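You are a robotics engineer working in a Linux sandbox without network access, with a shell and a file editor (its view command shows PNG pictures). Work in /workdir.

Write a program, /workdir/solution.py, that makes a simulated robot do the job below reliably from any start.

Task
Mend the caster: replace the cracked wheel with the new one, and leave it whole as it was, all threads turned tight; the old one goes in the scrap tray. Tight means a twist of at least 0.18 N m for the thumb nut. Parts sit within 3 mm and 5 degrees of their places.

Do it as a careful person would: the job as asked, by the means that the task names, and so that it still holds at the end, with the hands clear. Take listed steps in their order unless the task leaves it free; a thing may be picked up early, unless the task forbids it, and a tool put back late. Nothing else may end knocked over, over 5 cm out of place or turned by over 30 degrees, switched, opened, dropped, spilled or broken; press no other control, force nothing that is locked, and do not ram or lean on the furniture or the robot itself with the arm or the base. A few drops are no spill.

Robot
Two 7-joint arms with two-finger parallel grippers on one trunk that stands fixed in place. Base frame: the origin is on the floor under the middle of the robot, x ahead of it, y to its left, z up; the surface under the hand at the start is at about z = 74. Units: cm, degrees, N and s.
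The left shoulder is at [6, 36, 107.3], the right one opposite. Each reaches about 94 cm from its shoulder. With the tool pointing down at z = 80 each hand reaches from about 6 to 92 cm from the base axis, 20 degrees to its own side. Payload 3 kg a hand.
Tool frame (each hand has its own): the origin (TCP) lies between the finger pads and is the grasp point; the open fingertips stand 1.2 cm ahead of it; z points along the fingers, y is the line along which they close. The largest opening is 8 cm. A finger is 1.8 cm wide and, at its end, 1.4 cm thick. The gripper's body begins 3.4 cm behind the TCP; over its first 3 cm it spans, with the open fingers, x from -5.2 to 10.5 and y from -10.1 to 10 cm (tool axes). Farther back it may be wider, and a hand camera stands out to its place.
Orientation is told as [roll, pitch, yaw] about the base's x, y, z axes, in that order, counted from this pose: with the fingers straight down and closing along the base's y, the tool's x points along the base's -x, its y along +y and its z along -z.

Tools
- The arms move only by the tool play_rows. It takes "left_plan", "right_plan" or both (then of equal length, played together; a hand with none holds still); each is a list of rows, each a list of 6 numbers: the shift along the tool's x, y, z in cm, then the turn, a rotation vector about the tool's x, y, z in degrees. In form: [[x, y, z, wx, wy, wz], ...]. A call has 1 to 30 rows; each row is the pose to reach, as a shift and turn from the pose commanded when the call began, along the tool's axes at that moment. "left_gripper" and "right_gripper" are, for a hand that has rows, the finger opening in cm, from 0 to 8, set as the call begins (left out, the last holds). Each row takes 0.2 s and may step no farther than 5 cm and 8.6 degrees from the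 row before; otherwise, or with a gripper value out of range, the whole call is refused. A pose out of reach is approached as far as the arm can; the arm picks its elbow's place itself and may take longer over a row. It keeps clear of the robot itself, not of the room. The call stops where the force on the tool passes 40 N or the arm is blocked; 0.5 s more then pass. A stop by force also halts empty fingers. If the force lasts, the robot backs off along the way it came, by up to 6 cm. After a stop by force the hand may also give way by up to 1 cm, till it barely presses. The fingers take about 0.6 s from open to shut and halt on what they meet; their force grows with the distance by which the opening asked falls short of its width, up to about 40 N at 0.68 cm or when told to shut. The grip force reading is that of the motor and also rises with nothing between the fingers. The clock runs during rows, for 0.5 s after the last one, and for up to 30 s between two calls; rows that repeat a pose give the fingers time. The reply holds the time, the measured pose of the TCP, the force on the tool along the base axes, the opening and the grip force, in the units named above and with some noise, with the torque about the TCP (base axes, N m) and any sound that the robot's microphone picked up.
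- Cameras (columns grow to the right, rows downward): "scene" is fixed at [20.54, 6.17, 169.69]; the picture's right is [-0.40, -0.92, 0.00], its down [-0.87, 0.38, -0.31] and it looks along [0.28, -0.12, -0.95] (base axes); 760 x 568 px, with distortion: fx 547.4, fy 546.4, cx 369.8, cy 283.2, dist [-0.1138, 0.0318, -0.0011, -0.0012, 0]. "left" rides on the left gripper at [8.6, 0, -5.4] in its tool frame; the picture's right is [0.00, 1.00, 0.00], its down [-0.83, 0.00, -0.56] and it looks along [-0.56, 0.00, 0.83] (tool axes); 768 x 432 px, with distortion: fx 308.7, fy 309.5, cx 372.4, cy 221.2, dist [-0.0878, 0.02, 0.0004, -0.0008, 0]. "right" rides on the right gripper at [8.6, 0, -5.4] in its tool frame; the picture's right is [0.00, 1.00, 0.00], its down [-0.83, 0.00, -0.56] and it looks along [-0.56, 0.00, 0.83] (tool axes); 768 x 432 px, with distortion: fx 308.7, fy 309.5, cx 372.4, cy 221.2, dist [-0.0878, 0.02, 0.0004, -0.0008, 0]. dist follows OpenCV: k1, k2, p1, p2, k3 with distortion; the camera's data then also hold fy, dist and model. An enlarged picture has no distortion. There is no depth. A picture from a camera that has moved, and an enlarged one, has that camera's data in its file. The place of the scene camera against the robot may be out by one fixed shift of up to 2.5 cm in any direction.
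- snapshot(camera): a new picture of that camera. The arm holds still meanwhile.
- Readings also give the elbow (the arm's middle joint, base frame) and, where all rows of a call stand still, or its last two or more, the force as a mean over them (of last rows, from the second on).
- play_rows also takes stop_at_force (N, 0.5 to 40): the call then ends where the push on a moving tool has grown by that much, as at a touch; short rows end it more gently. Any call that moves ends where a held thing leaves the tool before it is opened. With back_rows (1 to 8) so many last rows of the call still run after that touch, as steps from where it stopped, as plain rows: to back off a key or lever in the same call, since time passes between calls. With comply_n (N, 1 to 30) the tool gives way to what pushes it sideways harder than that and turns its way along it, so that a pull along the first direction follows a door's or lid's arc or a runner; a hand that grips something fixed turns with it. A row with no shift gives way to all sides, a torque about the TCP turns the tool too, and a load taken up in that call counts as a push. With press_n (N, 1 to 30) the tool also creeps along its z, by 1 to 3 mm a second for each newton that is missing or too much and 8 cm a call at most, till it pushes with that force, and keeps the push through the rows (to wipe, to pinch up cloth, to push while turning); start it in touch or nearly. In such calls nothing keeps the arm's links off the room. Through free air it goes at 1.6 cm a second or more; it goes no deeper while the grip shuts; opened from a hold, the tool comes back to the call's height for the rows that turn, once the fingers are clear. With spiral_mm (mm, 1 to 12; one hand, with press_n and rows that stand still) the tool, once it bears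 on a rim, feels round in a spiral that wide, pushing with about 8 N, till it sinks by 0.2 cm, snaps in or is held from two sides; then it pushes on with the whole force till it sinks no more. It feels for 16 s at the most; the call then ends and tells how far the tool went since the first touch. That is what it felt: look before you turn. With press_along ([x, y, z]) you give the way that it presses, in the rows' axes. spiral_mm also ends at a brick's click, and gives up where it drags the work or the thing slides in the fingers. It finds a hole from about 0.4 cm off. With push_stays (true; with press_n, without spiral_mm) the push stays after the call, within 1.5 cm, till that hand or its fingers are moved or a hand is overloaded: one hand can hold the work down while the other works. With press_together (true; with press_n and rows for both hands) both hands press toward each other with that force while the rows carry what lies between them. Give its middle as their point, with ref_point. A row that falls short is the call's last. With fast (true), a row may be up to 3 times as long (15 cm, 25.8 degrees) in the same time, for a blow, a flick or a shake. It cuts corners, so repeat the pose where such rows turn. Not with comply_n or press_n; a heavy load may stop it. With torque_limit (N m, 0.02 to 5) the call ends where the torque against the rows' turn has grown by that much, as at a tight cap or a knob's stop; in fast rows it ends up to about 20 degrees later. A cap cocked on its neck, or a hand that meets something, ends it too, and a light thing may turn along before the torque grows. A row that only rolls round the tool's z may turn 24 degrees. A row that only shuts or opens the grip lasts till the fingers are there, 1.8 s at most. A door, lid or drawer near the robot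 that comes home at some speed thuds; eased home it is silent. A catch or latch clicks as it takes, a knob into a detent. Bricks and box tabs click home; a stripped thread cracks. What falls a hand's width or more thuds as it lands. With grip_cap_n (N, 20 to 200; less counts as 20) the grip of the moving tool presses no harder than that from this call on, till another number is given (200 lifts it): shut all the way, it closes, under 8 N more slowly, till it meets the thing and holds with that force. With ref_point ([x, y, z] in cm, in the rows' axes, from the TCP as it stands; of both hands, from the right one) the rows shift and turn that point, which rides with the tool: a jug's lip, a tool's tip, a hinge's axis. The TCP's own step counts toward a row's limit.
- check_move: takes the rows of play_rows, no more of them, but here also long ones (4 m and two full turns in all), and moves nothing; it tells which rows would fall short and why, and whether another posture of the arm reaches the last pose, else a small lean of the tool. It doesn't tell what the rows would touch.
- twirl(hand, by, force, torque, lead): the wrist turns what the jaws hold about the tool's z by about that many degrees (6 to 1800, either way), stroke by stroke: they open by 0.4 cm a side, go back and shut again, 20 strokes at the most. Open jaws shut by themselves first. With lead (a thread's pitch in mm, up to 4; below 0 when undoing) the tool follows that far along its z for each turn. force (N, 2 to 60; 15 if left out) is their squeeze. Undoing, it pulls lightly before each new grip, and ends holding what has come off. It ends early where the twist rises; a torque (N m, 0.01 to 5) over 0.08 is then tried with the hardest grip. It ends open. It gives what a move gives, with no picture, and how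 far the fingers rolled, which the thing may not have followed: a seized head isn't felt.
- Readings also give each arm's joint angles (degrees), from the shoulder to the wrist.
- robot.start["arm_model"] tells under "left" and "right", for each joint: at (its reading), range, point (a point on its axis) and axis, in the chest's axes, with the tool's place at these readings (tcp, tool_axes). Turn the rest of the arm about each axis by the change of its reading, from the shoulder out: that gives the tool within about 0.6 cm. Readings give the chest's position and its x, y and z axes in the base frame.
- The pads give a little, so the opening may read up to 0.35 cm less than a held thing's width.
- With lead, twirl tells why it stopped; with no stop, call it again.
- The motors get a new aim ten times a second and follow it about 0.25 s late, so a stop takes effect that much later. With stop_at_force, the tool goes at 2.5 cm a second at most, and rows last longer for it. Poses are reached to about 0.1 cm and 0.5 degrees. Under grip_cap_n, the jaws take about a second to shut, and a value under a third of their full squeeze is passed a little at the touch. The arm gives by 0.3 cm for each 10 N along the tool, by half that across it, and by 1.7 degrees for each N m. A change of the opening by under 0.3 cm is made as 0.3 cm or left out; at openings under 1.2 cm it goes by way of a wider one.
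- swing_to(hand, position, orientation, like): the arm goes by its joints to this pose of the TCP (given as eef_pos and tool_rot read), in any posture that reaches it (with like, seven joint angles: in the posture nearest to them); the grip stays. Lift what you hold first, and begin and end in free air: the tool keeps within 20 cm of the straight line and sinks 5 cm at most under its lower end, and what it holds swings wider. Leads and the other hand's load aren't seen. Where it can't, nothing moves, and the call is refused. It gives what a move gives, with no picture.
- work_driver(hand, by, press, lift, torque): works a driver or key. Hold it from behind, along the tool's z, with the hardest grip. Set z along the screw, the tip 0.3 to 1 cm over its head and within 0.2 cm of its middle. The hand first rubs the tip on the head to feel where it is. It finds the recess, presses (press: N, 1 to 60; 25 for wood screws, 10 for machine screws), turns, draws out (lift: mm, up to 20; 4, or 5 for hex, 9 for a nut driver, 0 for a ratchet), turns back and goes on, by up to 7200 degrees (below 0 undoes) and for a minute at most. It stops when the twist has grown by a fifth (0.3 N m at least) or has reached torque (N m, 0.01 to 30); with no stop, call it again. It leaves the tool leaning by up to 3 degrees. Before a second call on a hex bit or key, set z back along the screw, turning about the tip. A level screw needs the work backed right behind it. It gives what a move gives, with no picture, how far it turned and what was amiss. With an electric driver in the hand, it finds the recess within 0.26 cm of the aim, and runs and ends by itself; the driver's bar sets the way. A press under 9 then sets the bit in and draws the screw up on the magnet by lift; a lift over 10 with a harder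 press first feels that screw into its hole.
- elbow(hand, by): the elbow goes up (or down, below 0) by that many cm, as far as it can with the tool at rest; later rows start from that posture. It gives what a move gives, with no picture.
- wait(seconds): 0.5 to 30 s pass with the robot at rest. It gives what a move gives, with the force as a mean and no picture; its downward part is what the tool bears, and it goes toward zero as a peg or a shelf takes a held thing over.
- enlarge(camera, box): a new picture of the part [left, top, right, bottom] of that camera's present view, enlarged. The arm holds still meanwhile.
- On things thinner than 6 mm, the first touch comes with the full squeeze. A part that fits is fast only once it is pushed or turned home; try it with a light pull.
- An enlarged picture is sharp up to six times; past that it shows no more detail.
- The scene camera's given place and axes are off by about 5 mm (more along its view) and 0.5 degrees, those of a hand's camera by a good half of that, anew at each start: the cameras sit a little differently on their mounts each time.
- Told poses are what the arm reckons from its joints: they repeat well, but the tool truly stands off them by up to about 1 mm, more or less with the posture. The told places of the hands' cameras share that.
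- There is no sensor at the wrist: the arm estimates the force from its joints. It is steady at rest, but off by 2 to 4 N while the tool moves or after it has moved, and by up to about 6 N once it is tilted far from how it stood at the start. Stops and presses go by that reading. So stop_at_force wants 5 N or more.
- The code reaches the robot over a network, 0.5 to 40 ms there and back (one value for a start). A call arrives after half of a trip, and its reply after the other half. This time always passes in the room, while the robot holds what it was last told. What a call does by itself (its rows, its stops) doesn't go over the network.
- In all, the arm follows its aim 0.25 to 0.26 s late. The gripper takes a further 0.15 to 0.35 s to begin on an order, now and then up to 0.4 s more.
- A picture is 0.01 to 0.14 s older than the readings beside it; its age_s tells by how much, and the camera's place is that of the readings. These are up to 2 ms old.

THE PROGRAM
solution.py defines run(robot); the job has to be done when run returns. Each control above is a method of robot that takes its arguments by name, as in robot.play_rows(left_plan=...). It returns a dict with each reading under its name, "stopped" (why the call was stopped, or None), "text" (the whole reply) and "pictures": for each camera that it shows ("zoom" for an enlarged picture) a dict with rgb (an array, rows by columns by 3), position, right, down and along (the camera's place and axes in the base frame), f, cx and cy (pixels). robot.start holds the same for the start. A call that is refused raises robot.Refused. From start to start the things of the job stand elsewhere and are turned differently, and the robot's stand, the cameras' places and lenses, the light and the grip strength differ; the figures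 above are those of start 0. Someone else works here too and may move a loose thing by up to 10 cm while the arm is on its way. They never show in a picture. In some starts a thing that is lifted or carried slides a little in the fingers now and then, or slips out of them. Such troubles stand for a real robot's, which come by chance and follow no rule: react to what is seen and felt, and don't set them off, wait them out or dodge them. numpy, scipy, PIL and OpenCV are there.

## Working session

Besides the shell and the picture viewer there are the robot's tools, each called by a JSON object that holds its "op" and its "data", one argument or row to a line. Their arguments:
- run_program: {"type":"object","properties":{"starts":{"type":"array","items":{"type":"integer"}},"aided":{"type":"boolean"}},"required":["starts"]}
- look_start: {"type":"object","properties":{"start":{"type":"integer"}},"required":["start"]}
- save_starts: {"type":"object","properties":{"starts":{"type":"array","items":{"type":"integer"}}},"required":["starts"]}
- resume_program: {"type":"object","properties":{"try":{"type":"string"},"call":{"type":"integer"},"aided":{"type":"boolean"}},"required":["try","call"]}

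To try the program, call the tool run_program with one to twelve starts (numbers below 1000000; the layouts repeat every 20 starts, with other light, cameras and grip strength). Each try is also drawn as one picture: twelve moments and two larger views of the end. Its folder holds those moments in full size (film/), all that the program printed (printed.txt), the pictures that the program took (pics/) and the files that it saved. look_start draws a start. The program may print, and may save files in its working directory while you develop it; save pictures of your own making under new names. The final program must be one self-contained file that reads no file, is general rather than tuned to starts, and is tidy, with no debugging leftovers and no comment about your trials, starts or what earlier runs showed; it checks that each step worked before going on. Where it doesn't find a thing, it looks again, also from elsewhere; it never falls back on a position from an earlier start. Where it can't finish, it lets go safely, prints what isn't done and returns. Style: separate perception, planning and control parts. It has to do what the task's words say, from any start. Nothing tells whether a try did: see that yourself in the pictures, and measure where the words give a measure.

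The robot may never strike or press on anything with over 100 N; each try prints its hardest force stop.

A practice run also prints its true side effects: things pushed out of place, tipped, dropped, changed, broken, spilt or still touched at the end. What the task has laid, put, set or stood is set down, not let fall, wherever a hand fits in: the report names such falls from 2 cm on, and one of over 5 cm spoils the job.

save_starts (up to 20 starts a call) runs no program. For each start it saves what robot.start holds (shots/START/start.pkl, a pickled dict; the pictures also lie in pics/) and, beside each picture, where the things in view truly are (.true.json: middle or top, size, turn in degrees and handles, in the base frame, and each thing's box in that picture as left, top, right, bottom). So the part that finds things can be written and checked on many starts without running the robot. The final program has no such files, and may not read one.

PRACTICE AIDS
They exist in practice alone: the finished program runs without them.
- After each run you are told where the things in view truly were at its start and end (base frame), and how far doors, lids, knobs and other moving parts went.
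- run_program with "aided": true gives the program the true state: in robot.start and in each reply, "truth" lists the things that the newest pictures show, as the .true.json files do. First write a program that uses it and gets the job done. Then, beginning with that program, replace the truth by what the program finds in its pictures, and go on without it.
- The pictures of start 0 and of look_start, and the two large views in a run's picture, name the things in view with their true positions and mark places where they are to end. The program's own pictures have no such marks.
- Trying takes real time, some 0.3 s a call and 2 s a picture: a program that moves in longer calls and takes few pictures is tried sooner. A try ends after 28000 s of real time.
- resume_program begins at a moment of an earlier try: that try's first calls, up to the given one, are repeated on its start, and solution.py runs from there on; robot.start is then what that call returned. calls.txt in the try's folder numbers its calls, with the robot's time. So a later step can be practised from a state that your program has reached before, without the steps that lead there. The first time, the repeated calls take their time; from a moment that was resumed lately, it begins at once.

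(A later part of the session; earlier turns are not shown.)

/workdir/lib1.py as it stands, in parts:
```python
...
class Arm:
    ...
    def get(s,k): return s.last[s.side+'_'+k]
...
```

{"op": "run_program", "data": {
  "starts": [1],
  "aided": true
}}

```text
start 1: the program ran to its end; ended at 334 s after 141 calls; force stops 0; side effects: none; picture: runs/006_start1/film.png
truly, at the start (base frame, cm): caster vise middle [50.4, -1.6, 79.0], turned -123.0 degrees; new wheel middle [63.2, -21.0, 75.8], turned 139.0 degrees; side plate middle [46.3, -4.3, 81.8], turned -123.0 degrees; thumb nut middle [45.5, -5.6, 83.0], turned -123.0 degrees; cracked wheel middle [45.5, -5.6, 80.2], turned -123.0 degrees; scrap tray top [40.4, 16.3, 75.3], turned -89.0 degrees; caster work board middle [50.0, -8.5, 74.4], turned -89.0 degrees; scrap tray middle [40.4, 16.3, 76.0], turned -89.0 degrees; caster leaflet middle [83.6, 3.6, 87.3], turned -95.0 degrees
truly, at the end (base frame, cm): caster vise middle [50.3, -1.6, 79.0], turned -124.0 degrees; new wheel middle [63.7, -11.2, 75.8], turned 141.0 degrees; side plate middle [43.1, -32.9, 75.3], turned -123.0 degrees; thumb nut middle [45.0, -25.0, 75.7], turned 57.0 degrees; cracked wheel middle [40.2, 16.4, 76.2], turned -90.0 degrees; scrap tray top [40.4, 16.3, 75.3], turned -89.0 degrees; caster work board middle [50.0, -8.5, 74.4], turned -89.0 degrees; caster leaflet middle [83.6, 3.6, 87.3], turned -95.0 degrees; scrap tray middle [40.4, 16.3, 76.0], turned -89.0 degrees

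      settle 0 [-0.05 -0.08 -0.01] [-0.2   0.25  0.1 ]
      settle 1 [ 0.03  0.01 -0.02] [ 0.11 -0.19  0.1 ]
      settle 2 [ 0.02 -0.   -0.02] [ 0.11 -0.19  0.1 ]
      settle 3 [ 0.03 -0.   -0.02] [-0.2   0.25 -0.4 ]
plate t 246.9 p [46.24, -4.51, 82.58] [0.1, 0.3, 56.6] F [-1.2, -0.6, 3.6] T [0.18, -0.23, -0.09] w 4.51 0.2 stop None
grip t 248.4 p [46.17, -4.49, 82.72] [0.0, 0.3, 56.6] F [-1.3, 0.5, 5.7] T [0.06, -0.19, -0.03] w 2.74 29.6 stop None
lift t 250.0 p [46.19, -4.55, 84.91] [0.1, 0.2, 57.1] F [0.3, 0.4, -0.9] T [0.1, -0.21, -0.04] w 2.74 30.8 stop None
   T side plate [46.3, -4.4, 84.0] -123.0 0 [83.5, 84.4]
low t 253.6 p [43.05, -32.99, 76.96] [0.2, -0.1, 56.8] F [0.2, 0.6, 1.6] T [-0.04, -0.11, 0.04] w 2.74 30.2 stop None
   ! stopped in row 7 (right hand): the force on the tool changed by as much as was asked; the commanded pose now lies on the row's line, as far along as the tool got
down t 255.5 p [43.08, -32.99, 76.62] [0.1, -0.1, 56.8] F [0.0, 0.1, 2.8] T [0.08, -0.12, 0.02] w 2.74 30.1 stop stopped in row 7 (right hand): the force on the tool changed by as much as was asked; the commanded pose now lies on the row's line, as far along as the tool got
   T side plate [43.1, -32.9, 75.3] -123.0 0 [74.9, 75.8]
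      settle 0 [-0.11  0.02  0.06] [ 0.28 -0.3  -0.2 ]
      settle 1 [ 0.   -0.03 -0.05] [-0.11  0.19 -0.2 ]
      settle 2 [ 0.09 -0.01  0.07] [-0.11  0.19  0.4 ]
      settle 3 [-0.08  0.03 -0.03] [ 0.2  -0.25 -0.2 ]
wheel t 287.9 p [45.54, -5.63, 80.77] [0.1, 0.2, 56.9] F [0.0, 1.2, 2.4] T [-0.07, -0.22, -0.01] w 6.51 0.1 stop None
grip t 289.9 p [45.42, -5.6, 80.79] [0.0, 0.1, 57.0] F [-2.2, 3.0, 1.5] T [0.05, -0.21, 0.06] w 4.44 29.9 stop None
lift t 292.4 p [45.6, -5.67, 85.51] [-0.1, 0.1, 57.0] F [0.3, 0.6, -0.2] T [0.06, 0.0, -0.03] w 4.4 29.6 stop None
   T cracked wheel [45.6, -5.7, 84.5] -123.0 0 [83.5, 85.4]
tray t 295.7 p [40.46, 16.28, 87.05] [-0.2, -0.1, 89.9] F [0.9, 0.7, 1.5] T [-0.19, 0.04, -0.2] w 4.37 28.8 stop None
   ! stopped in row 4 (right hand): the force on the tool changed by as much as was asked; the commanded pose now lies on the row's line, as far along as the tool got
down t 298.9 p [40.29, 16.39, 77.88] [0.1, -0.3, 89.9] F [-1.8, 0.1, 4.3] T [-0.03, -0.11, -0.08] w 4.37 28.2 stop stopped in row 4 (right hand): the force on the tool changed by as much as was asked; the commanded pose now lies on the row's line, as far along as the tool got
   T cracked wheel [40.2, 16.4, 76.2] -90.0 0 [75.3, 77.2]
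```

```bash
cd /workdir; head -40 runs/006_start1/printed.txt | cut -c1-260; ls runs/006_start1; python3 - <<'EOF'
import pickle,cv2,numpy as np
S=pickle.load(open('runs/006_start1/shots.pkl','rb'))
print([(i,s['tag']) for i,s in enumerate(S)])
EOF
cat > mshots.py <<'EOF'
import sys,pickle,cv2,numpy as np
S=pickle.load(open(sys.argv[1],'rb')); cols=int(sys.argv[2]); W=int(sys.argv[3]); idx=[int(a) for a in sys.argv[4:]]
ims=[]
for i in idx:
    im=S[i]['pic']['rgb'][:,:,::-1]; im=cv2.resize(im,(W,int(W*0.5625)),interpolation=cv2.INTER_AREA if W<768 else cv2.INTER_CUBIC)
    im=np.clip(255*(im/255.)**0.75,0,255).astype(np.uint8).copy()
    cv2.putText(im,f"{i} {S[i]['tag']}",(4,14),0,0.5,(0,255,255),1); ims.append(im)
while len(ims)%cols: ims.append(ims[0]*0)
cv2.imwrite('tmp/a.png',np.vstack([np.hstack(ims[i:i+cols]) for i in range(0,len(ims),cols)]))
EOF
python3 mshots.py runs/006_start1/shots.pkl 3 600 0 1 3 4 8 9 12 13 15 18 22 23 24 26 27
```

```text
      settle 0 [-0.08  0.11 -0.01] [-0.11  0.19  0.1 ]
      settle 1 [ 0.09  0.09 -0.01] [0.27 0.42 0.1 ]
      settle 2 [-0.07  0.    0.09] [ 0.2  -0.25  0.1 ]
      settle 3 [-0.01 -0.11 -0.08] [-0.11  0.19  0.1 ]
      settle 0 [ 0.05  0.05 -0.01] [ 0.11 -0.19  0.1 ]
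      settle 1 [-0.01  0.01  0.01] [-0.11  0.19  0.1 ]
grip t 23.4 p [45.51, -5.57, 83.82] [0.1, 0.2, 57.1] F [0.1, -0.7, 2.9] T [0.18, 0.12, 0.03] w 2.52 30.0 stop None
right_eef_pos: [45.42, -5.64, 84.05]
right_tool_rot: [0.0, 0.5, -92.4]
right_force: [-0.8, 0.5, 0.2]
right_mean force: [-0.85, 0.55, 0.19]
right_torque: [-0.02, -0.25, -0.02]
right_gripper_width: 3.92
right_grip_force: 0.1
fingers rolled: -930.0
strokes: 6
right_eef_pos: [45.39, -5.61, 84.33]
right_tool_rot: [-0.6, -0.1, -91.9]
right_force: [1.0, 2.0, 2.1]
right_mean force: [0.92, 2.01, 2.11]
right_torque: [-0.28, -0.2, 0.03]
right_gripper_width: 3.92
right_grip_force: 0.1
fingers rolled: -900.0
strokes: 6
right_eef_pos: [45.34, -5.63, 84.98]
right_tool_rot: [-0.1, -0.2, -91.6]
right_force: [1.3, 0.7, -2.4]
right_torque: [-0.01, 0.09, -0.17]
right_gripper_width: 2.52
right_grip_force: 30.2
fingers rolled: -360.0
strokes: 3
stopped: it has come off its thread and is still held
lift t 194.2 p [45.52, -5.62, 85.6] [-0.1, -0.2, -91.6] F [0.7, 0.3, -3.3] T [0.02, 0.04, -0.26] w 2.52 29.8 stop None
low t 203.3 p [45.03, -25.04, 77.53] [-0.5, 0.0, 57.1] F [0.2, 1.0, 2.0] T [0.07, -0.25, -0.16] w 2.52 30.2 stop None
   ! stopped in row 13 (right hand): the force on the tool changed by as much as was asked; the commanded pose now lies on the row's line, as far along as the tool got
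down t 206.4 p [45.06, -24.91, 76.59] [0.0, -0.1, 57.1] F [0.2, 0.9, 3.2] T [0.09, -0.13, -0.17] w 2.52 30.3 stop stopped in row 13 (right hand): the force on the tool changed by as much as was asked; the commanded pose now lies on the row's line, as far along
   T thumb nut [45.0, -25.0, 75.7] 57.0 0 [74.9, 76.5]
      settle 0 [0.12 0.01 0.1 ] [-0.11  0.19 -0.  ]
calls.txt
film
film.png
pics
printed.txt
shots.pkl
solution.py
[(0, 'caster'), (1, 'caster'), (2, 'caster'), (3, 'caster'), (4, 'caster'), (5, 'caster'), (6, 'nut_at'), (7, 'nut_grip'), (8, 'nut_held'), (9, 'nut_board'), (10, 'nut_board'), (11, 'nut_board'), (12, 'nut_board'), (13, 'nut_board'), (14, 'nut_board'), (15, 'plate_on'), (16, 'plate_on'), (17, 'plate_on'), (18, 'plate_on'), (19, 'plate_on'), (20, 'plate_on'), (21, 'plate_at'), (22, 'plate_grip'), (23, 'plate_held'), (24, 'plate_board'), (25, 'plate_board'), (26, 'plate_board'), (27, 'plate_board'), (28, 'plate_board'), (29, 'plate_board'), (30, 'old_on'), (31, 'old_on'), (32, 'old_on'), (33, 'old_grip'), (34, 'old_held'), (35, 'tray'), (36, 'bare'), (37, 'bare'), (38, 'bare'), (39, 'bare'), (40, 'bare'), (41, 'bare'), (42, 'new'), (43, 'new'), (44, 'new'), (45, 'new'), (46, 'new'), (47, 'new')]
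```

View /workdir/tmp/a.png

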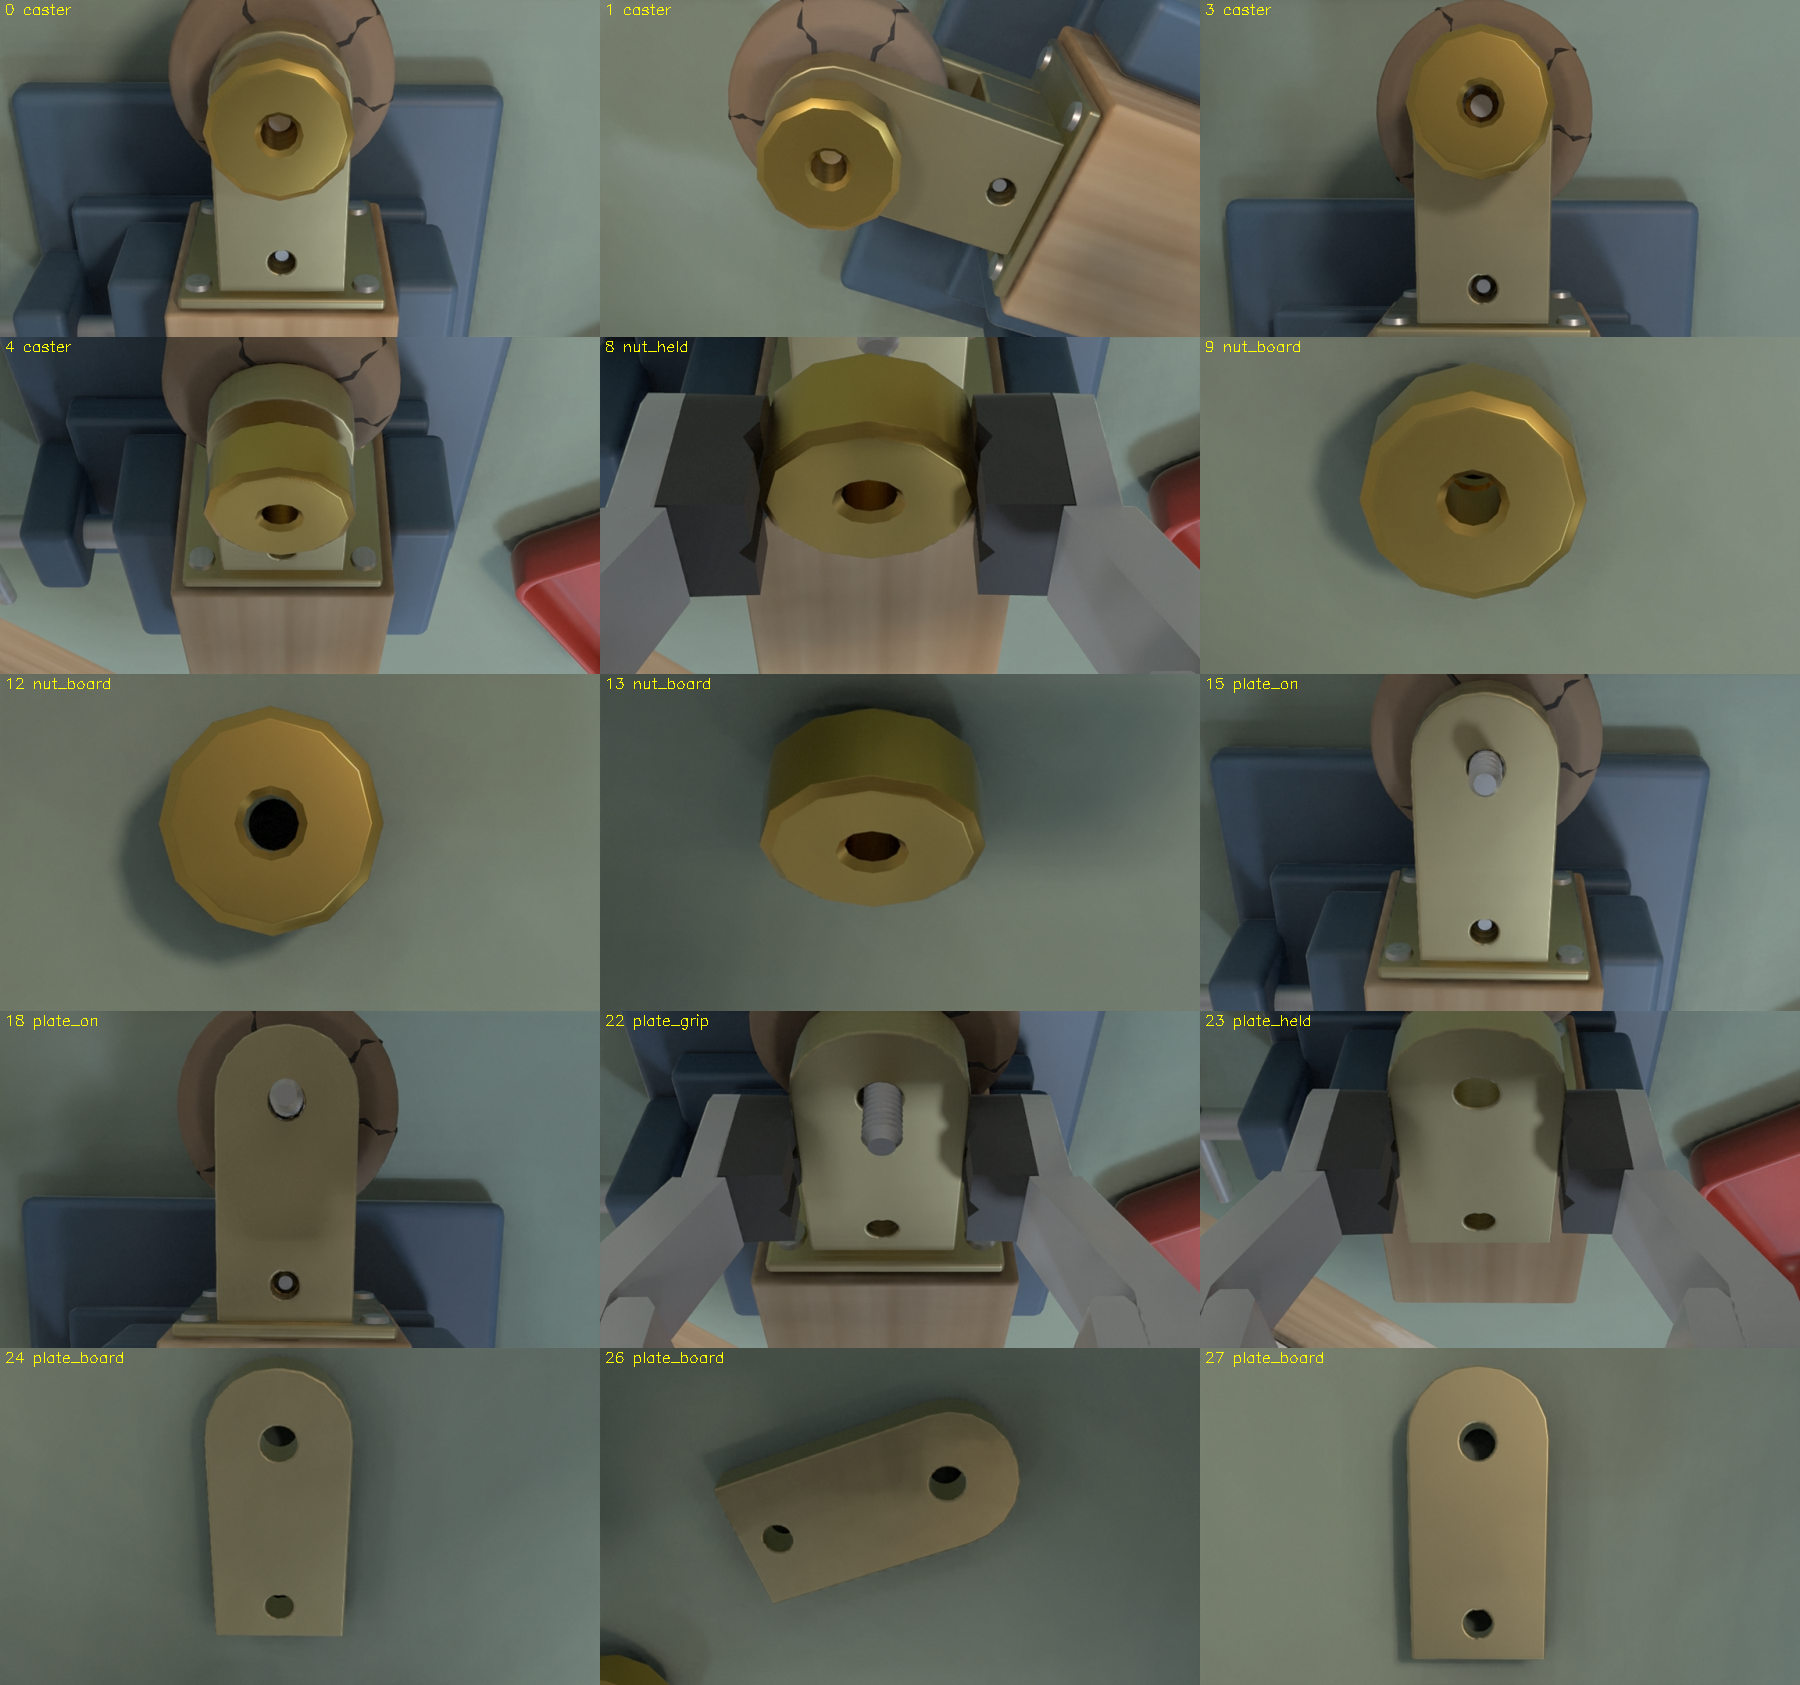

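```bash
cd /workdir; python3 mshots.py runs/006_start1/shots.pkl 3 600 30 32 33 34 35 36 37 39 40 41 42 45
```

```text
(no output)
```

View /workdir/tmp/a.png

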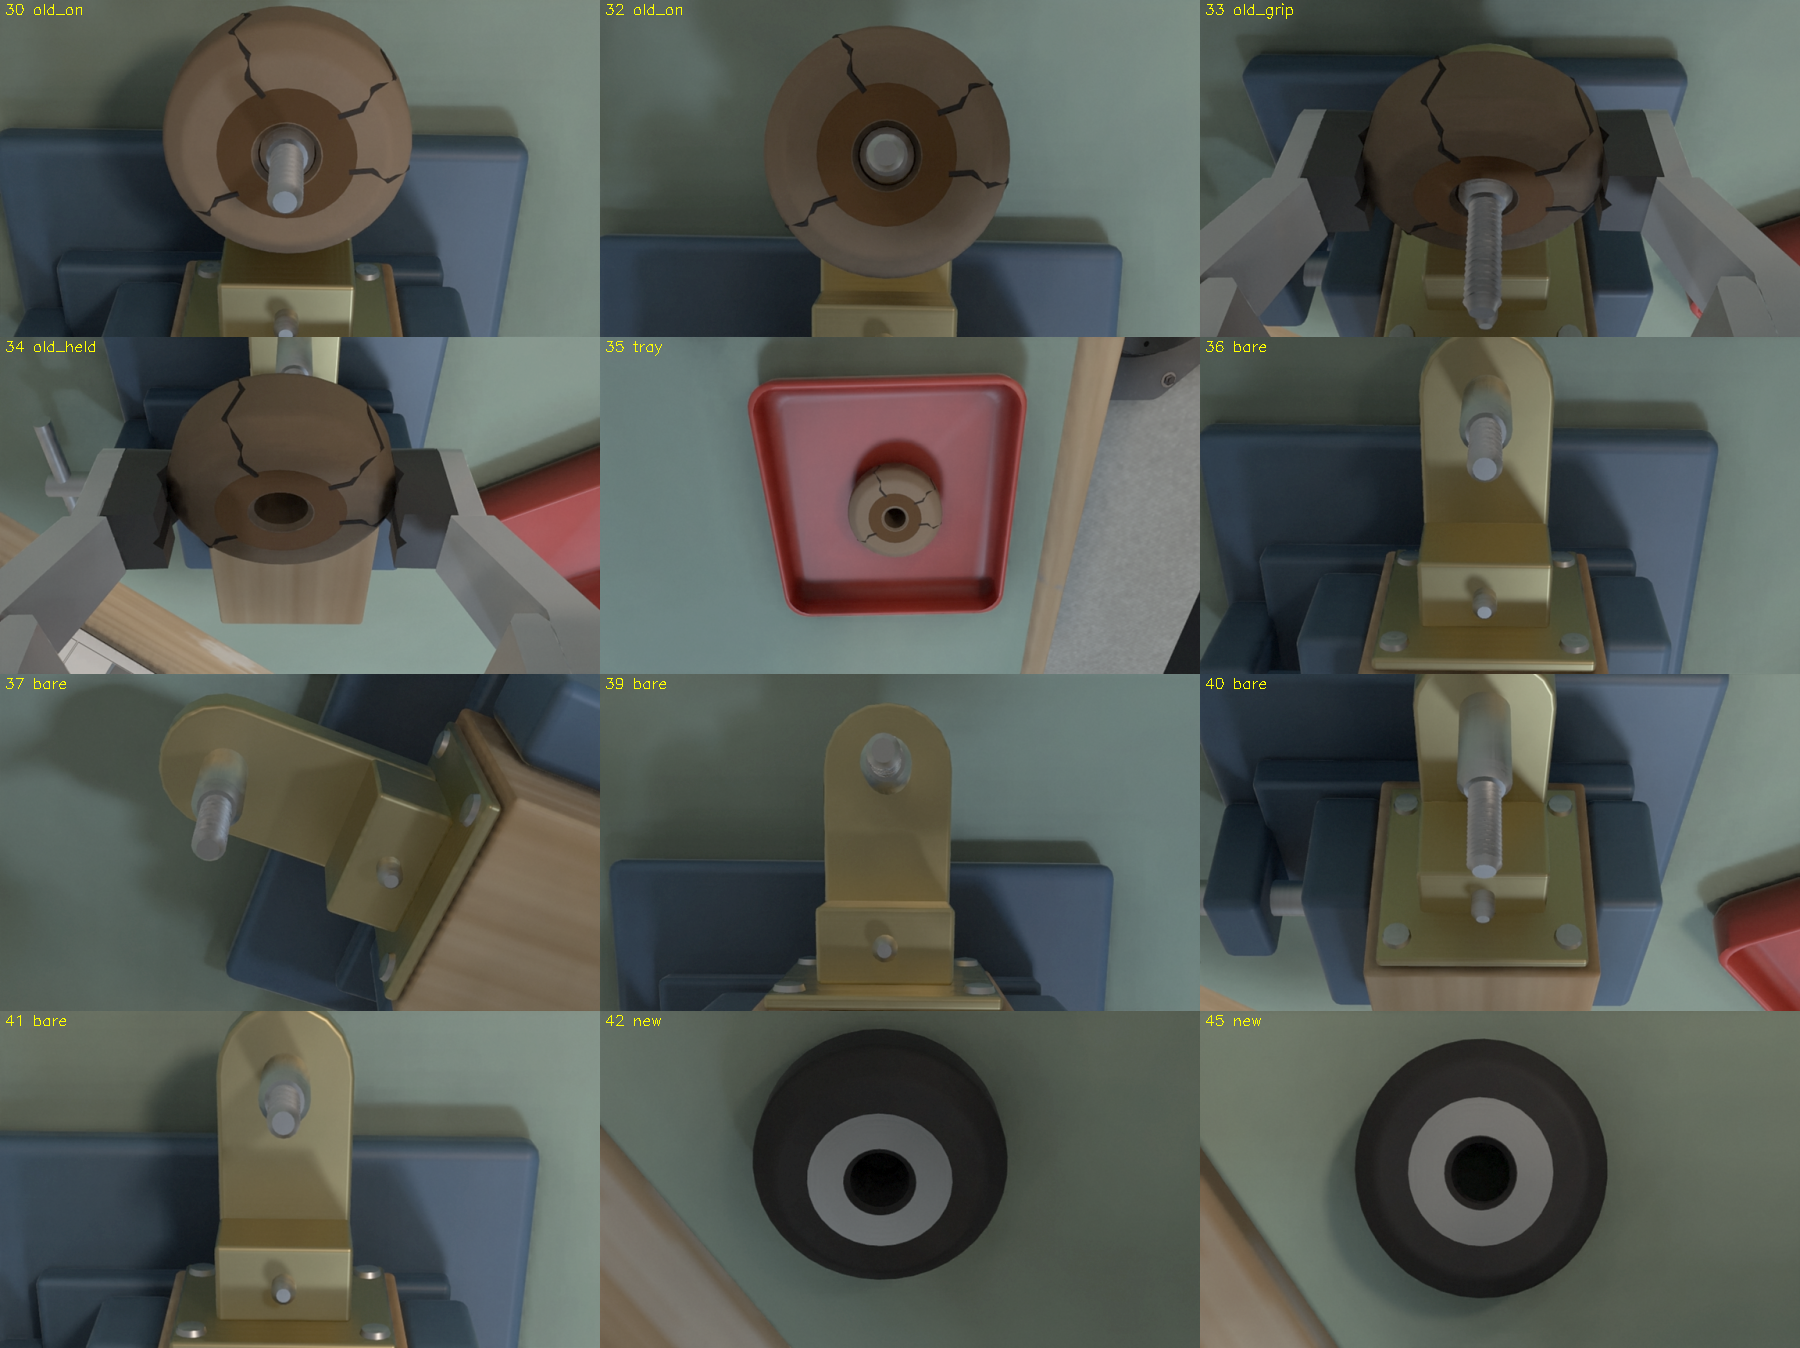

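```bash
cd /workdir; cat > vis0.py <<'EOF'
import numpy as np, cv2, pickle
from scipy.spatial.transform import Rotation as Rot
from scipy.ndimage import map_coordinates
from scipy.optimize import least_squares
def rz(a): return Rot.from_euler('z', a, degrees=True).as_matrix()
class View:
    def __init__(s,pic,mount=np.zeros(6)):
        s.rgb=pic['rgb']; s.o0=np.array(pic['position'],float); A=np.array([pic['right'],pic['down'],pic['along']],float)
        u,_,vt=np.linalg.svd(A); s.A0=u@vt
        s.f=np.array([pic['f'],pic.get('fy',pic['f'])]); s.c=np.array([pic['cx'],pic['cy']]); s.dist=pic.get('dist'); s.set(mount); s.cache={}
    def set(s,m):
        s.o=s.o0+s.A0.T@m[:3]; s.A=Rot.from_rotvec(m[3:],degrees=True).as_matrix().T@s.A0
    def proj(s,P):
        c=(P-s.o)@s.A.T; return c[...,:2]/c[...,2:]*s.f+s.c
    def ray(s,uv):
        d=np.r_[(np.array(uv)-s.c)/s.f,1]@s.A; return d/np.linalg.norm(d)
    def onz(s,uv,z):
        d=s.ray(uv); return s.o+d*(z-s.o[2])/d[2]
    def tensor(s,sig):
        if sig not in s.cache:
            im=np.sqrt(s.rgb.astype(np.float32)+4)
            r,g,b=im[...,0],im[...,1],im[...,2]; J=0
            for ch in ((r+g+b)/3,r-g,(r+g)/2-b):
                ch=cv2.GaussianBlur(ch,(0,0),sig); gx=cv2.Sobel(ch,cv2.CV_32F,1,0)/8; gy=cv2.Sobel(ch,cv2.CV_32F,0,1)/8
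                n=np.median(np.hypot(gx,gy))+1e-4
                J=J+np.stack([gx*gx,gx*gy,gy*gy])/n**2
            s.cache[sig]=J
        return s.cache[sig]
    def match(s,uv,n,reach,sig):
        J=s.tensor(sig); t=np.arange(-reach-1,reach+1.01,0.5)
        q=uv[:,None]+n[:,None]*t[None,:,None]
        j=[map_coordinates(c,[q[...,1],q[...,0]],order=1,cval=0) for c in J]
        E=np.sqrt(np.maximum(j[0]*n[:,:1]**2+2*j[1]*n[:,:1]*n[:,1:]+j[2]*n[:,1:]**2,0)); tot=np.sqrt(j[0]+j[2])+1e-6
        pk=(E[:,1:-1]>=E[:,:-2])&(E[:,1:-1]>E[:,2:])&(E[:,1:-1]>4)&(E[:,1:-1]>0.9*tot[:,1:-1])
        sc=np.where(pk,np.sqrt(E[:,1:-1])*np.exp(-0.5*(t[1:-1]/(0.6*reach))**2),0); k=sc.argmax(1)+1; i=np.arange(len(uv))
        a,b,c=E[i,k-1],E[i,k],E[i,k+1]; off=t[k]+0.5*0.5*(a-c)/np.minimum(a-2*b+c,-1e-6)
        return np.where(sc.max(1)>0,off,np.nan)
def ring(r,z,n=48,c=(0,0),a0=0,a1=360):
    a=np.radians(a0+(np.arange(n)+.5)/n*(a1-a0)); 
    return np.c_[c[0]+r*np.cos(a),c[1]+r*np.sin(a),np.full(n,z),-np.sin(a),np.cos(a),np.zeros(n)]
def line(p,q,n):
    p=np.array(p,float);q=np.array(q,float);t=(np.arange(n)+.5)/n
    return np.c_[p+(q-p)*t[:,None],np.tile((q-p)/np.linalg.norm(q-p),(n,1))]
def gon(r,z,k=3):
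    a=np.radians(np.arange(13)*30); v=np.c_[r*np.cos(a),r*np.sin(a),np.full(13,z)]
    return np.vstack([line(v[i]*.9+v[i+1]*.1,v[i]*.1+v[i+1]*.9,k) for i in range(12)])
def place(E,p,yaw):
    R=rz(yaw); return np.c_[E[:,:3]@R.T+p,E[:,3:]@R.T]
def pn(v,E):
    a=v.proj(E[:,:3]); t=v.proj(E[:,:3]+E[:,3:]*.01)-a; t/=np.linalg.norm(t,axis=1)[:,None]
    return a,np.c_[t[:,1],-t[:,0]]
def draw(v,E,ok=None,sc=1):
    im=np.clip(255*(v.rgb[:,:,::-1]/255.)**0.7,0,255).astype(np.uint8).copy()
    im=cv2.resize(im,None,fx=sc,fy=sc,interpolation=cv2.INTER_CUBIC)
    for i,q in enumerate((v.proj(E[:,:3])+.5)*sc-.5):
        cv2.circle(im,(int(q[0]*16),int(q[1]*16)),16,(0,255,0) if ok is None or ok[i] else (0,0,255),-1,cv2.LINE_AA,4)
    return im
def grid(ims,cols,fn):
    h=max(i.shape[0] for i in ims); w=max(i.shape[1] for i in ims)
    ims=[np.pad(i,((0,h-i.shape[0]),(0,w-i.shape[1]),(0,0))) for i in ims]
    while len(ims)%cols: ims.append(ims[0]*0)
    cv2.imwrite(fn,np.vstack([np.hstack(ims[i:i+cols]) for i in range(0,len(ims),cols)]))
def search(v,E,p,span,step,yaws,sig):
    J=v.tensor(sig); tr=J[0]+J[2]+25; C=(J[0]-J[2])/tr; S=2*J[1]/tr; best=(-1,)
    g=np.stack(np.meshgrid(*[np.arange(-s,s+1e-6,step) if s else [0] for s in span]),-1).reshape(-1,3)
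    for y in yaws:
        W=place(E,p,y); a,n=pn(v,W); q=np.rint(v.proj(W[None,:,:3]+g[:,None])).astype(int)
        x=np.clip(q[...,0],0,C.shape[1]-1); yy=np.clip(q[...,1],0,C.shape[0]-1)
        sc=(C[yy,x]*(n[:,0]**2-n[:,1]**2)+S[yy,x]*2*n[:,0]*n[:,1]).mean(1); k=sc.argmax()
        if sc[k]>best[0]: best=(sc[k],p+g[k],y)
    return best
EOF
cat > fit1.py <<'EOF'
from vis0 import *
S=pickle.load(open('runs/006_start1/shots.pkl','rb'))
def nut(d): return np.vstack([gon(d[0],0),gon(d[1],-d[2]),gon(d[3],0,2),gon(d[4],-d[5],2)])
d=np.array([1.18,1.3,0.1,0.42,0.32,0.1])
# triangulate from single-view searches
V=[];obs=[]
for i in list(range(6))+list(range(9,15)):
    v=View(S[i]['pic']); P=np.array([45.5,-5.6,83.8] if i<6 else [45,-25,76.5])
    b=search(v,nut(d),P,(.8,.8,0),.03,range(0,30,5),2.0)
    b=search(v,nut(d),b[1],(.2,.2,.4),.025,[b[2]],1.5)
    print(i,b); V.append(v); obs.append(v.proj(b[1])); 
def res(x):
    r=[]
    for k,(v,o) in enumerate(zip(V,obs)):
        v.set(x[:6]); r+=list(v.proj(x[6:9] if k<6 else x[9:12])-o)
    return np.r_[r,x[:6]/.3]
s=least_squares(res,np.r_[np.zeros(6),45.5,-5.6,83.8,45,-25,76.5]); print(s.x.round(3),s.fun.round(1))
x=np.r_[s.x,27,27,d]
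def edges(x,k): return place(nut(x[14:20]),x[6:9] if k<6 else x[9:12],x[12] if k<6 else x[13])
for reach in (6,4,3,2,2):
    M=[]
    for k,v in enumerate(V):
        v.set(x[:6]); a,n=pn(v,edges(x,k)); o=v.match(a,n,reach,1.2); M.append((a+n*o[:,None],n,~np.isnan(o)))
    def res(x):
        r=[]
        for k,v in enumerate(V):
            v.set(x[:6]); q,n,ok=M[k]; r.append(((v.proj(edges(x,k)[:,:3])-q)*n).sum(1)[ok])
        return np.r_[np.concatenate(r),x[:6]/.3]
    s=least_squares(res,x,loss='cauchy',f_scale=reach/3); x=s.x; print(x.round(3),np.median(abs(s.fun)),[int(m[2].sum()) for m in M])
np.save('tmp/mount1.npy',x[:6])
grid([draw(V[k],edges(x,k),M[k][2])[:,150:620] for k in (0,1,3,4,6,7,9,10)],4,'tmp/a.png')
EOF
python3 fit1.py
```

```text
0 (np.float64(0.9184614292958962), array([45.755, -5.97 , 83.925]), 25)
1 (np.float64(0.8784765170799986), array([45.17 , -5.895, 84.   ]), 25)
2 (np.float64(0.8617005817260408), array([46.095, -5.595, 84.175]), 25)
3 (np.float64(0.9028278865361092), array([45.785, -5.925, 84.   ]), 0)
4 (np.float64(0.8773009962318841), array([45.64, -6.12, 83.85]), 25)
5 (np.float64(0.8542380962754749), array([45.815, -5.91 , 84.05 ]), 25)
9 (np.float64(0.8706219009925882), array([ 45.2 , -25.34,  76.65]), 25)
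10 (np.float64(0.8834653182061688), array([ 44.715, -25.32 ,  76.575]), 25)
11 (np.float64(0.8913456964513825), array([ 45.48 , -24.945,  76.7  ]), 0)
12 (np.float64(0.926226762030715), array([ 45.25, -25.32,  76.7 ]), 25)
13 (np.float64(0.9248882606312037), array([ 45.09 , -25.565,  76.625]), 25)
14 (np.float64(0.9049966369889677), array([ 45.265, -25.33 ,  76.9  ]), 25)
[ 3.8700e-01  3.2900e-01 -3.7500e-01  2.3700e-01  9.3000e-02  4.8000e-02
  4.5518e+01 -5.5950e+00  8.3923e+01  4.5000e+01 -2.4964e+01  7.6632e+01] [ 0.2 -1.1  1.1  0.7  0.9  0.3  0.4  0.7 -0.4  0.2 -0.3 -0.3 -2.9 -2.3
  1.1  0.2 -0.6  1.9  0.5 -0.1  0.6  0.   0.3  0.   1.3  1.1 -1.2  0.8
  0.3  0.2]
[ 3.8400e-01  3.4300e-01 -4.2500e-01  2.2700e-01  1.0500e-01  8.3000e-02
  4.5517e+01 -5.5970e+00  8.3950e+01  4.5005e+01 -2.4966e+01  7.6651e+01
  2.6722e+01  2.7093e+01  1.2120e+00  1.3610e+00  1.1400e-01  4.4100e-01
  3.3500e-01  1.0200e-01] 0.6576975173570414 [120, 115, 111, 119, 113, 117, 114, 112, 98, 107, 113, 120]
[  0.388   0.343  -0.385   0.266   0.084   0.093  45.517  -5.594  83.937
  45.006 -24.967  76.637  26.493  26.837   1.213   1.363   0.113   0.442
   0.336   0.104] 0.5837245586189874 [119, 114, 111, 119, 115, 116, 118, 118, 116, 120, 118, 119]
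[ 3.8900e-01  3.4300e-01 -3.7100e-01  2.8100e-01  7.8000e-02  9.7000e-02
  4.5517e+01 -5.5940e+00  8.3932e+01  4.5006e+01 -2.4968e+01  7.6631e+01
  2.6509e+01  2.6880e+01  1.2120e+00  1.3620e+00  1.1300e-01  4.4200e-01
  3.3600e-01  1.0500e-01] 0.5560504612492038 [119, 109, 108, 119, 114, 116, 110, 118, 115, 120, 118, 119]
[ 3.8900e-01  3.4300e-01 -3.3200e-01  3.2200e-01  7.6000e-02  1.0200e-01
  4.5517e+01 -5.5950e+00  8.3919e+01  4.5007e+01 -2.4969e+01  7.6618e+01
  2.6514e+01  2.6883e+01  1.2100e+00  1.3600e+00  1.1300e-01  4.4100e-01
  3.3600e-01  1.0600e-01] 0.5004844739171697 [119, 109, 106, 119, 114, 116, 64, 118, 115, 120, 117, 119]
[ 3.8900e-01  3.4300e-01 -3.2600e-01  3.2800e-01  7.7000e-02  1.0300e-01
  4.5517e+01 -5.5950e+00  8.3916e+01  4.5007e+01 -2.4969e+01  7.6616e+01
  2.6502e+01  2.6867e+01  1.2090e+00  1.3590e+00  1.1300e-01  4.4100e-01
  3.3600e-01  1.0600e-01] 0.4970648350170368 [119, 109, 106, 119, 115, 116, 60, 118, 115, 120, 116, 119]
```

View /workdir/tmp/a.png

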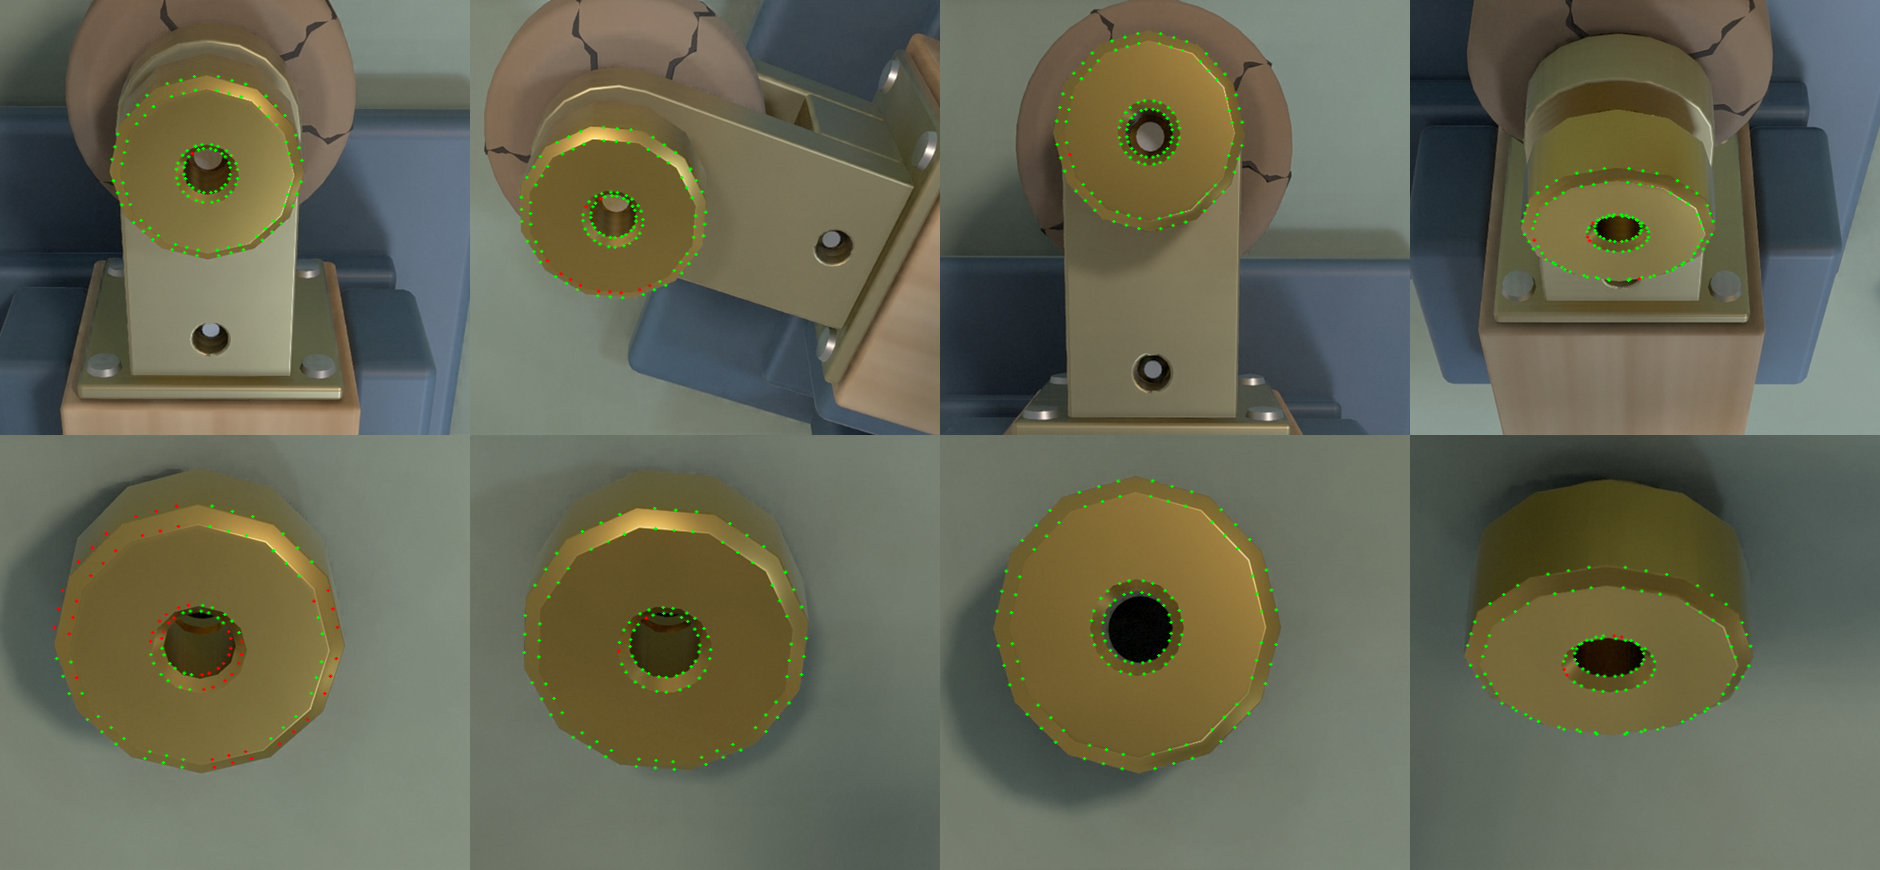

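```bash
cd /workdir; cat > fit2.py <<'EOF'
from vis0 import *
np.set_printoptions(suppress=True,linewidth=200)
S=pickle.load(open('runs/006_start1/shots.pkl','rb')); m=np.load('tmp/mount1.npy')
def fitall(idx,model,x,reaches=(10,7,5,4,3,3)):
    V=[View(S[i]['pic'],m) for i in idx]
    for reach in reaches:
        M=[]
        for k,v in enumerate(V):
            a,n=pn(v,model(x,k)); o=v.match(a,n,reach,1.2); M.append((a+n*o[:,None],n,~np.isnan(o)))
        x0=x.copy()
        def res(x):
            return np.concatenate([((v.proj(model(x,k)[:,:3])-M[k][0])*M[k][1]).sum(1)[M[k][2]] for k,v in enumerate(V)]+[(x-x0)*2])
        s=least_squares(res,x,loss='cauchy',f_scale=reach/3); x=s.x
    print(x.round(3),np.median(abs(s.fun)).round(2),[round(mm[2].mean(),2) for mm in M])
    return x,[draw(v,model(x,k),M[k][2]) for k,v in enumerate(V)]
def plate(d):
    w,L,r1,r2,D,R=d
    return np.vstack([ring(R,0,24,a0=-90,a1=90),line((0,w,0),(-L,w,0),20),line((0,-w,0),(-L,-w,0),20),line((-L,-w,0),(-L,w,0),12),ring(r1,0,20),ring(r2,0,20,(-D,0))])
if __name__=='__main__':
    d=np.array([1.38,4.3,.36,.29,3.6,1.38]); ims=[]
    v=View(S[27]['pic'],m); b=search(v,plate(d),np.array([42.3,-34.1,75.9]),(.6,.6,0),.03,np.arange(-126,-120,1),2); print(b)
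    x,im=fitall(range(24,30),lambda x,k:place(plate(x[4:]),x[:3],x[3]),np.r_[b[1],b[2],d]); ims+=[im[0],im[2],im[3]]
    x,im=fitall(range(15,21),lambda x,k:place(plate(x[4:]),x[:3],x[3]),np.r_[45.52,-5.6,82.3,-123,x[4:]]); ims+=[im[0]]
    wheel=lambda d: np.vstack([ring(d[0],0),ring(d[1],0,24)])
    x,im=fitall(range(42,48),lambda x,k:place(wheel(x[3:]),x[:3],0),np.r_[63.2,-21,76.9,1.25,.63]); ims+=[im[0],im[4]]
    x,im=fitall(range(30,33),lambda x,k:place(wheel(x[3:]),x[:3],0),np.r_[45.52,-5.6,81.3,1.25,.63]); ims+=[im[0],im[2]]
    grid([i[:,70:700] for i in ims],3,'tmp/a.png')
EOF
python3 fit2.py
```

```text
(np.float64(0.9781499042736282), array([ 42.36, -34.1 ,  75.9 ]), np.int64(-124))
[  42.372  -34.129   75.897 -123.452    1.404    4.388    0.357    0.305    3.631    1.405] 0.58 [np.float64(1.0), np.float64(0.99), np.float64(0.99), np.float64(1.0), np.float64(1.0), np.float64(0.87)]
[  45.402   -5.59    82.327 -123.979    1.403    4.389    0.318    0.301    3.646    1.404] 0.67 [np.float64(0.92), np.float64(0.93), np.float64(0.92), np.float64(0.98), np.float64(0.89), np.float64(0.98)]
[ 63.263 -20.951  76.93    1.312   0.658] 0.56 [np.float64(1.0), np.float64(1.0), np.float64(1.0), np.float64(1.0), np.float64(0.0), np.float64(0.0)]
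[45.405 -5.58  81.329  1.304  0.655] 0.79 [np.float64(0.88), np.float64(0.88), np.float64(0.94)]
```

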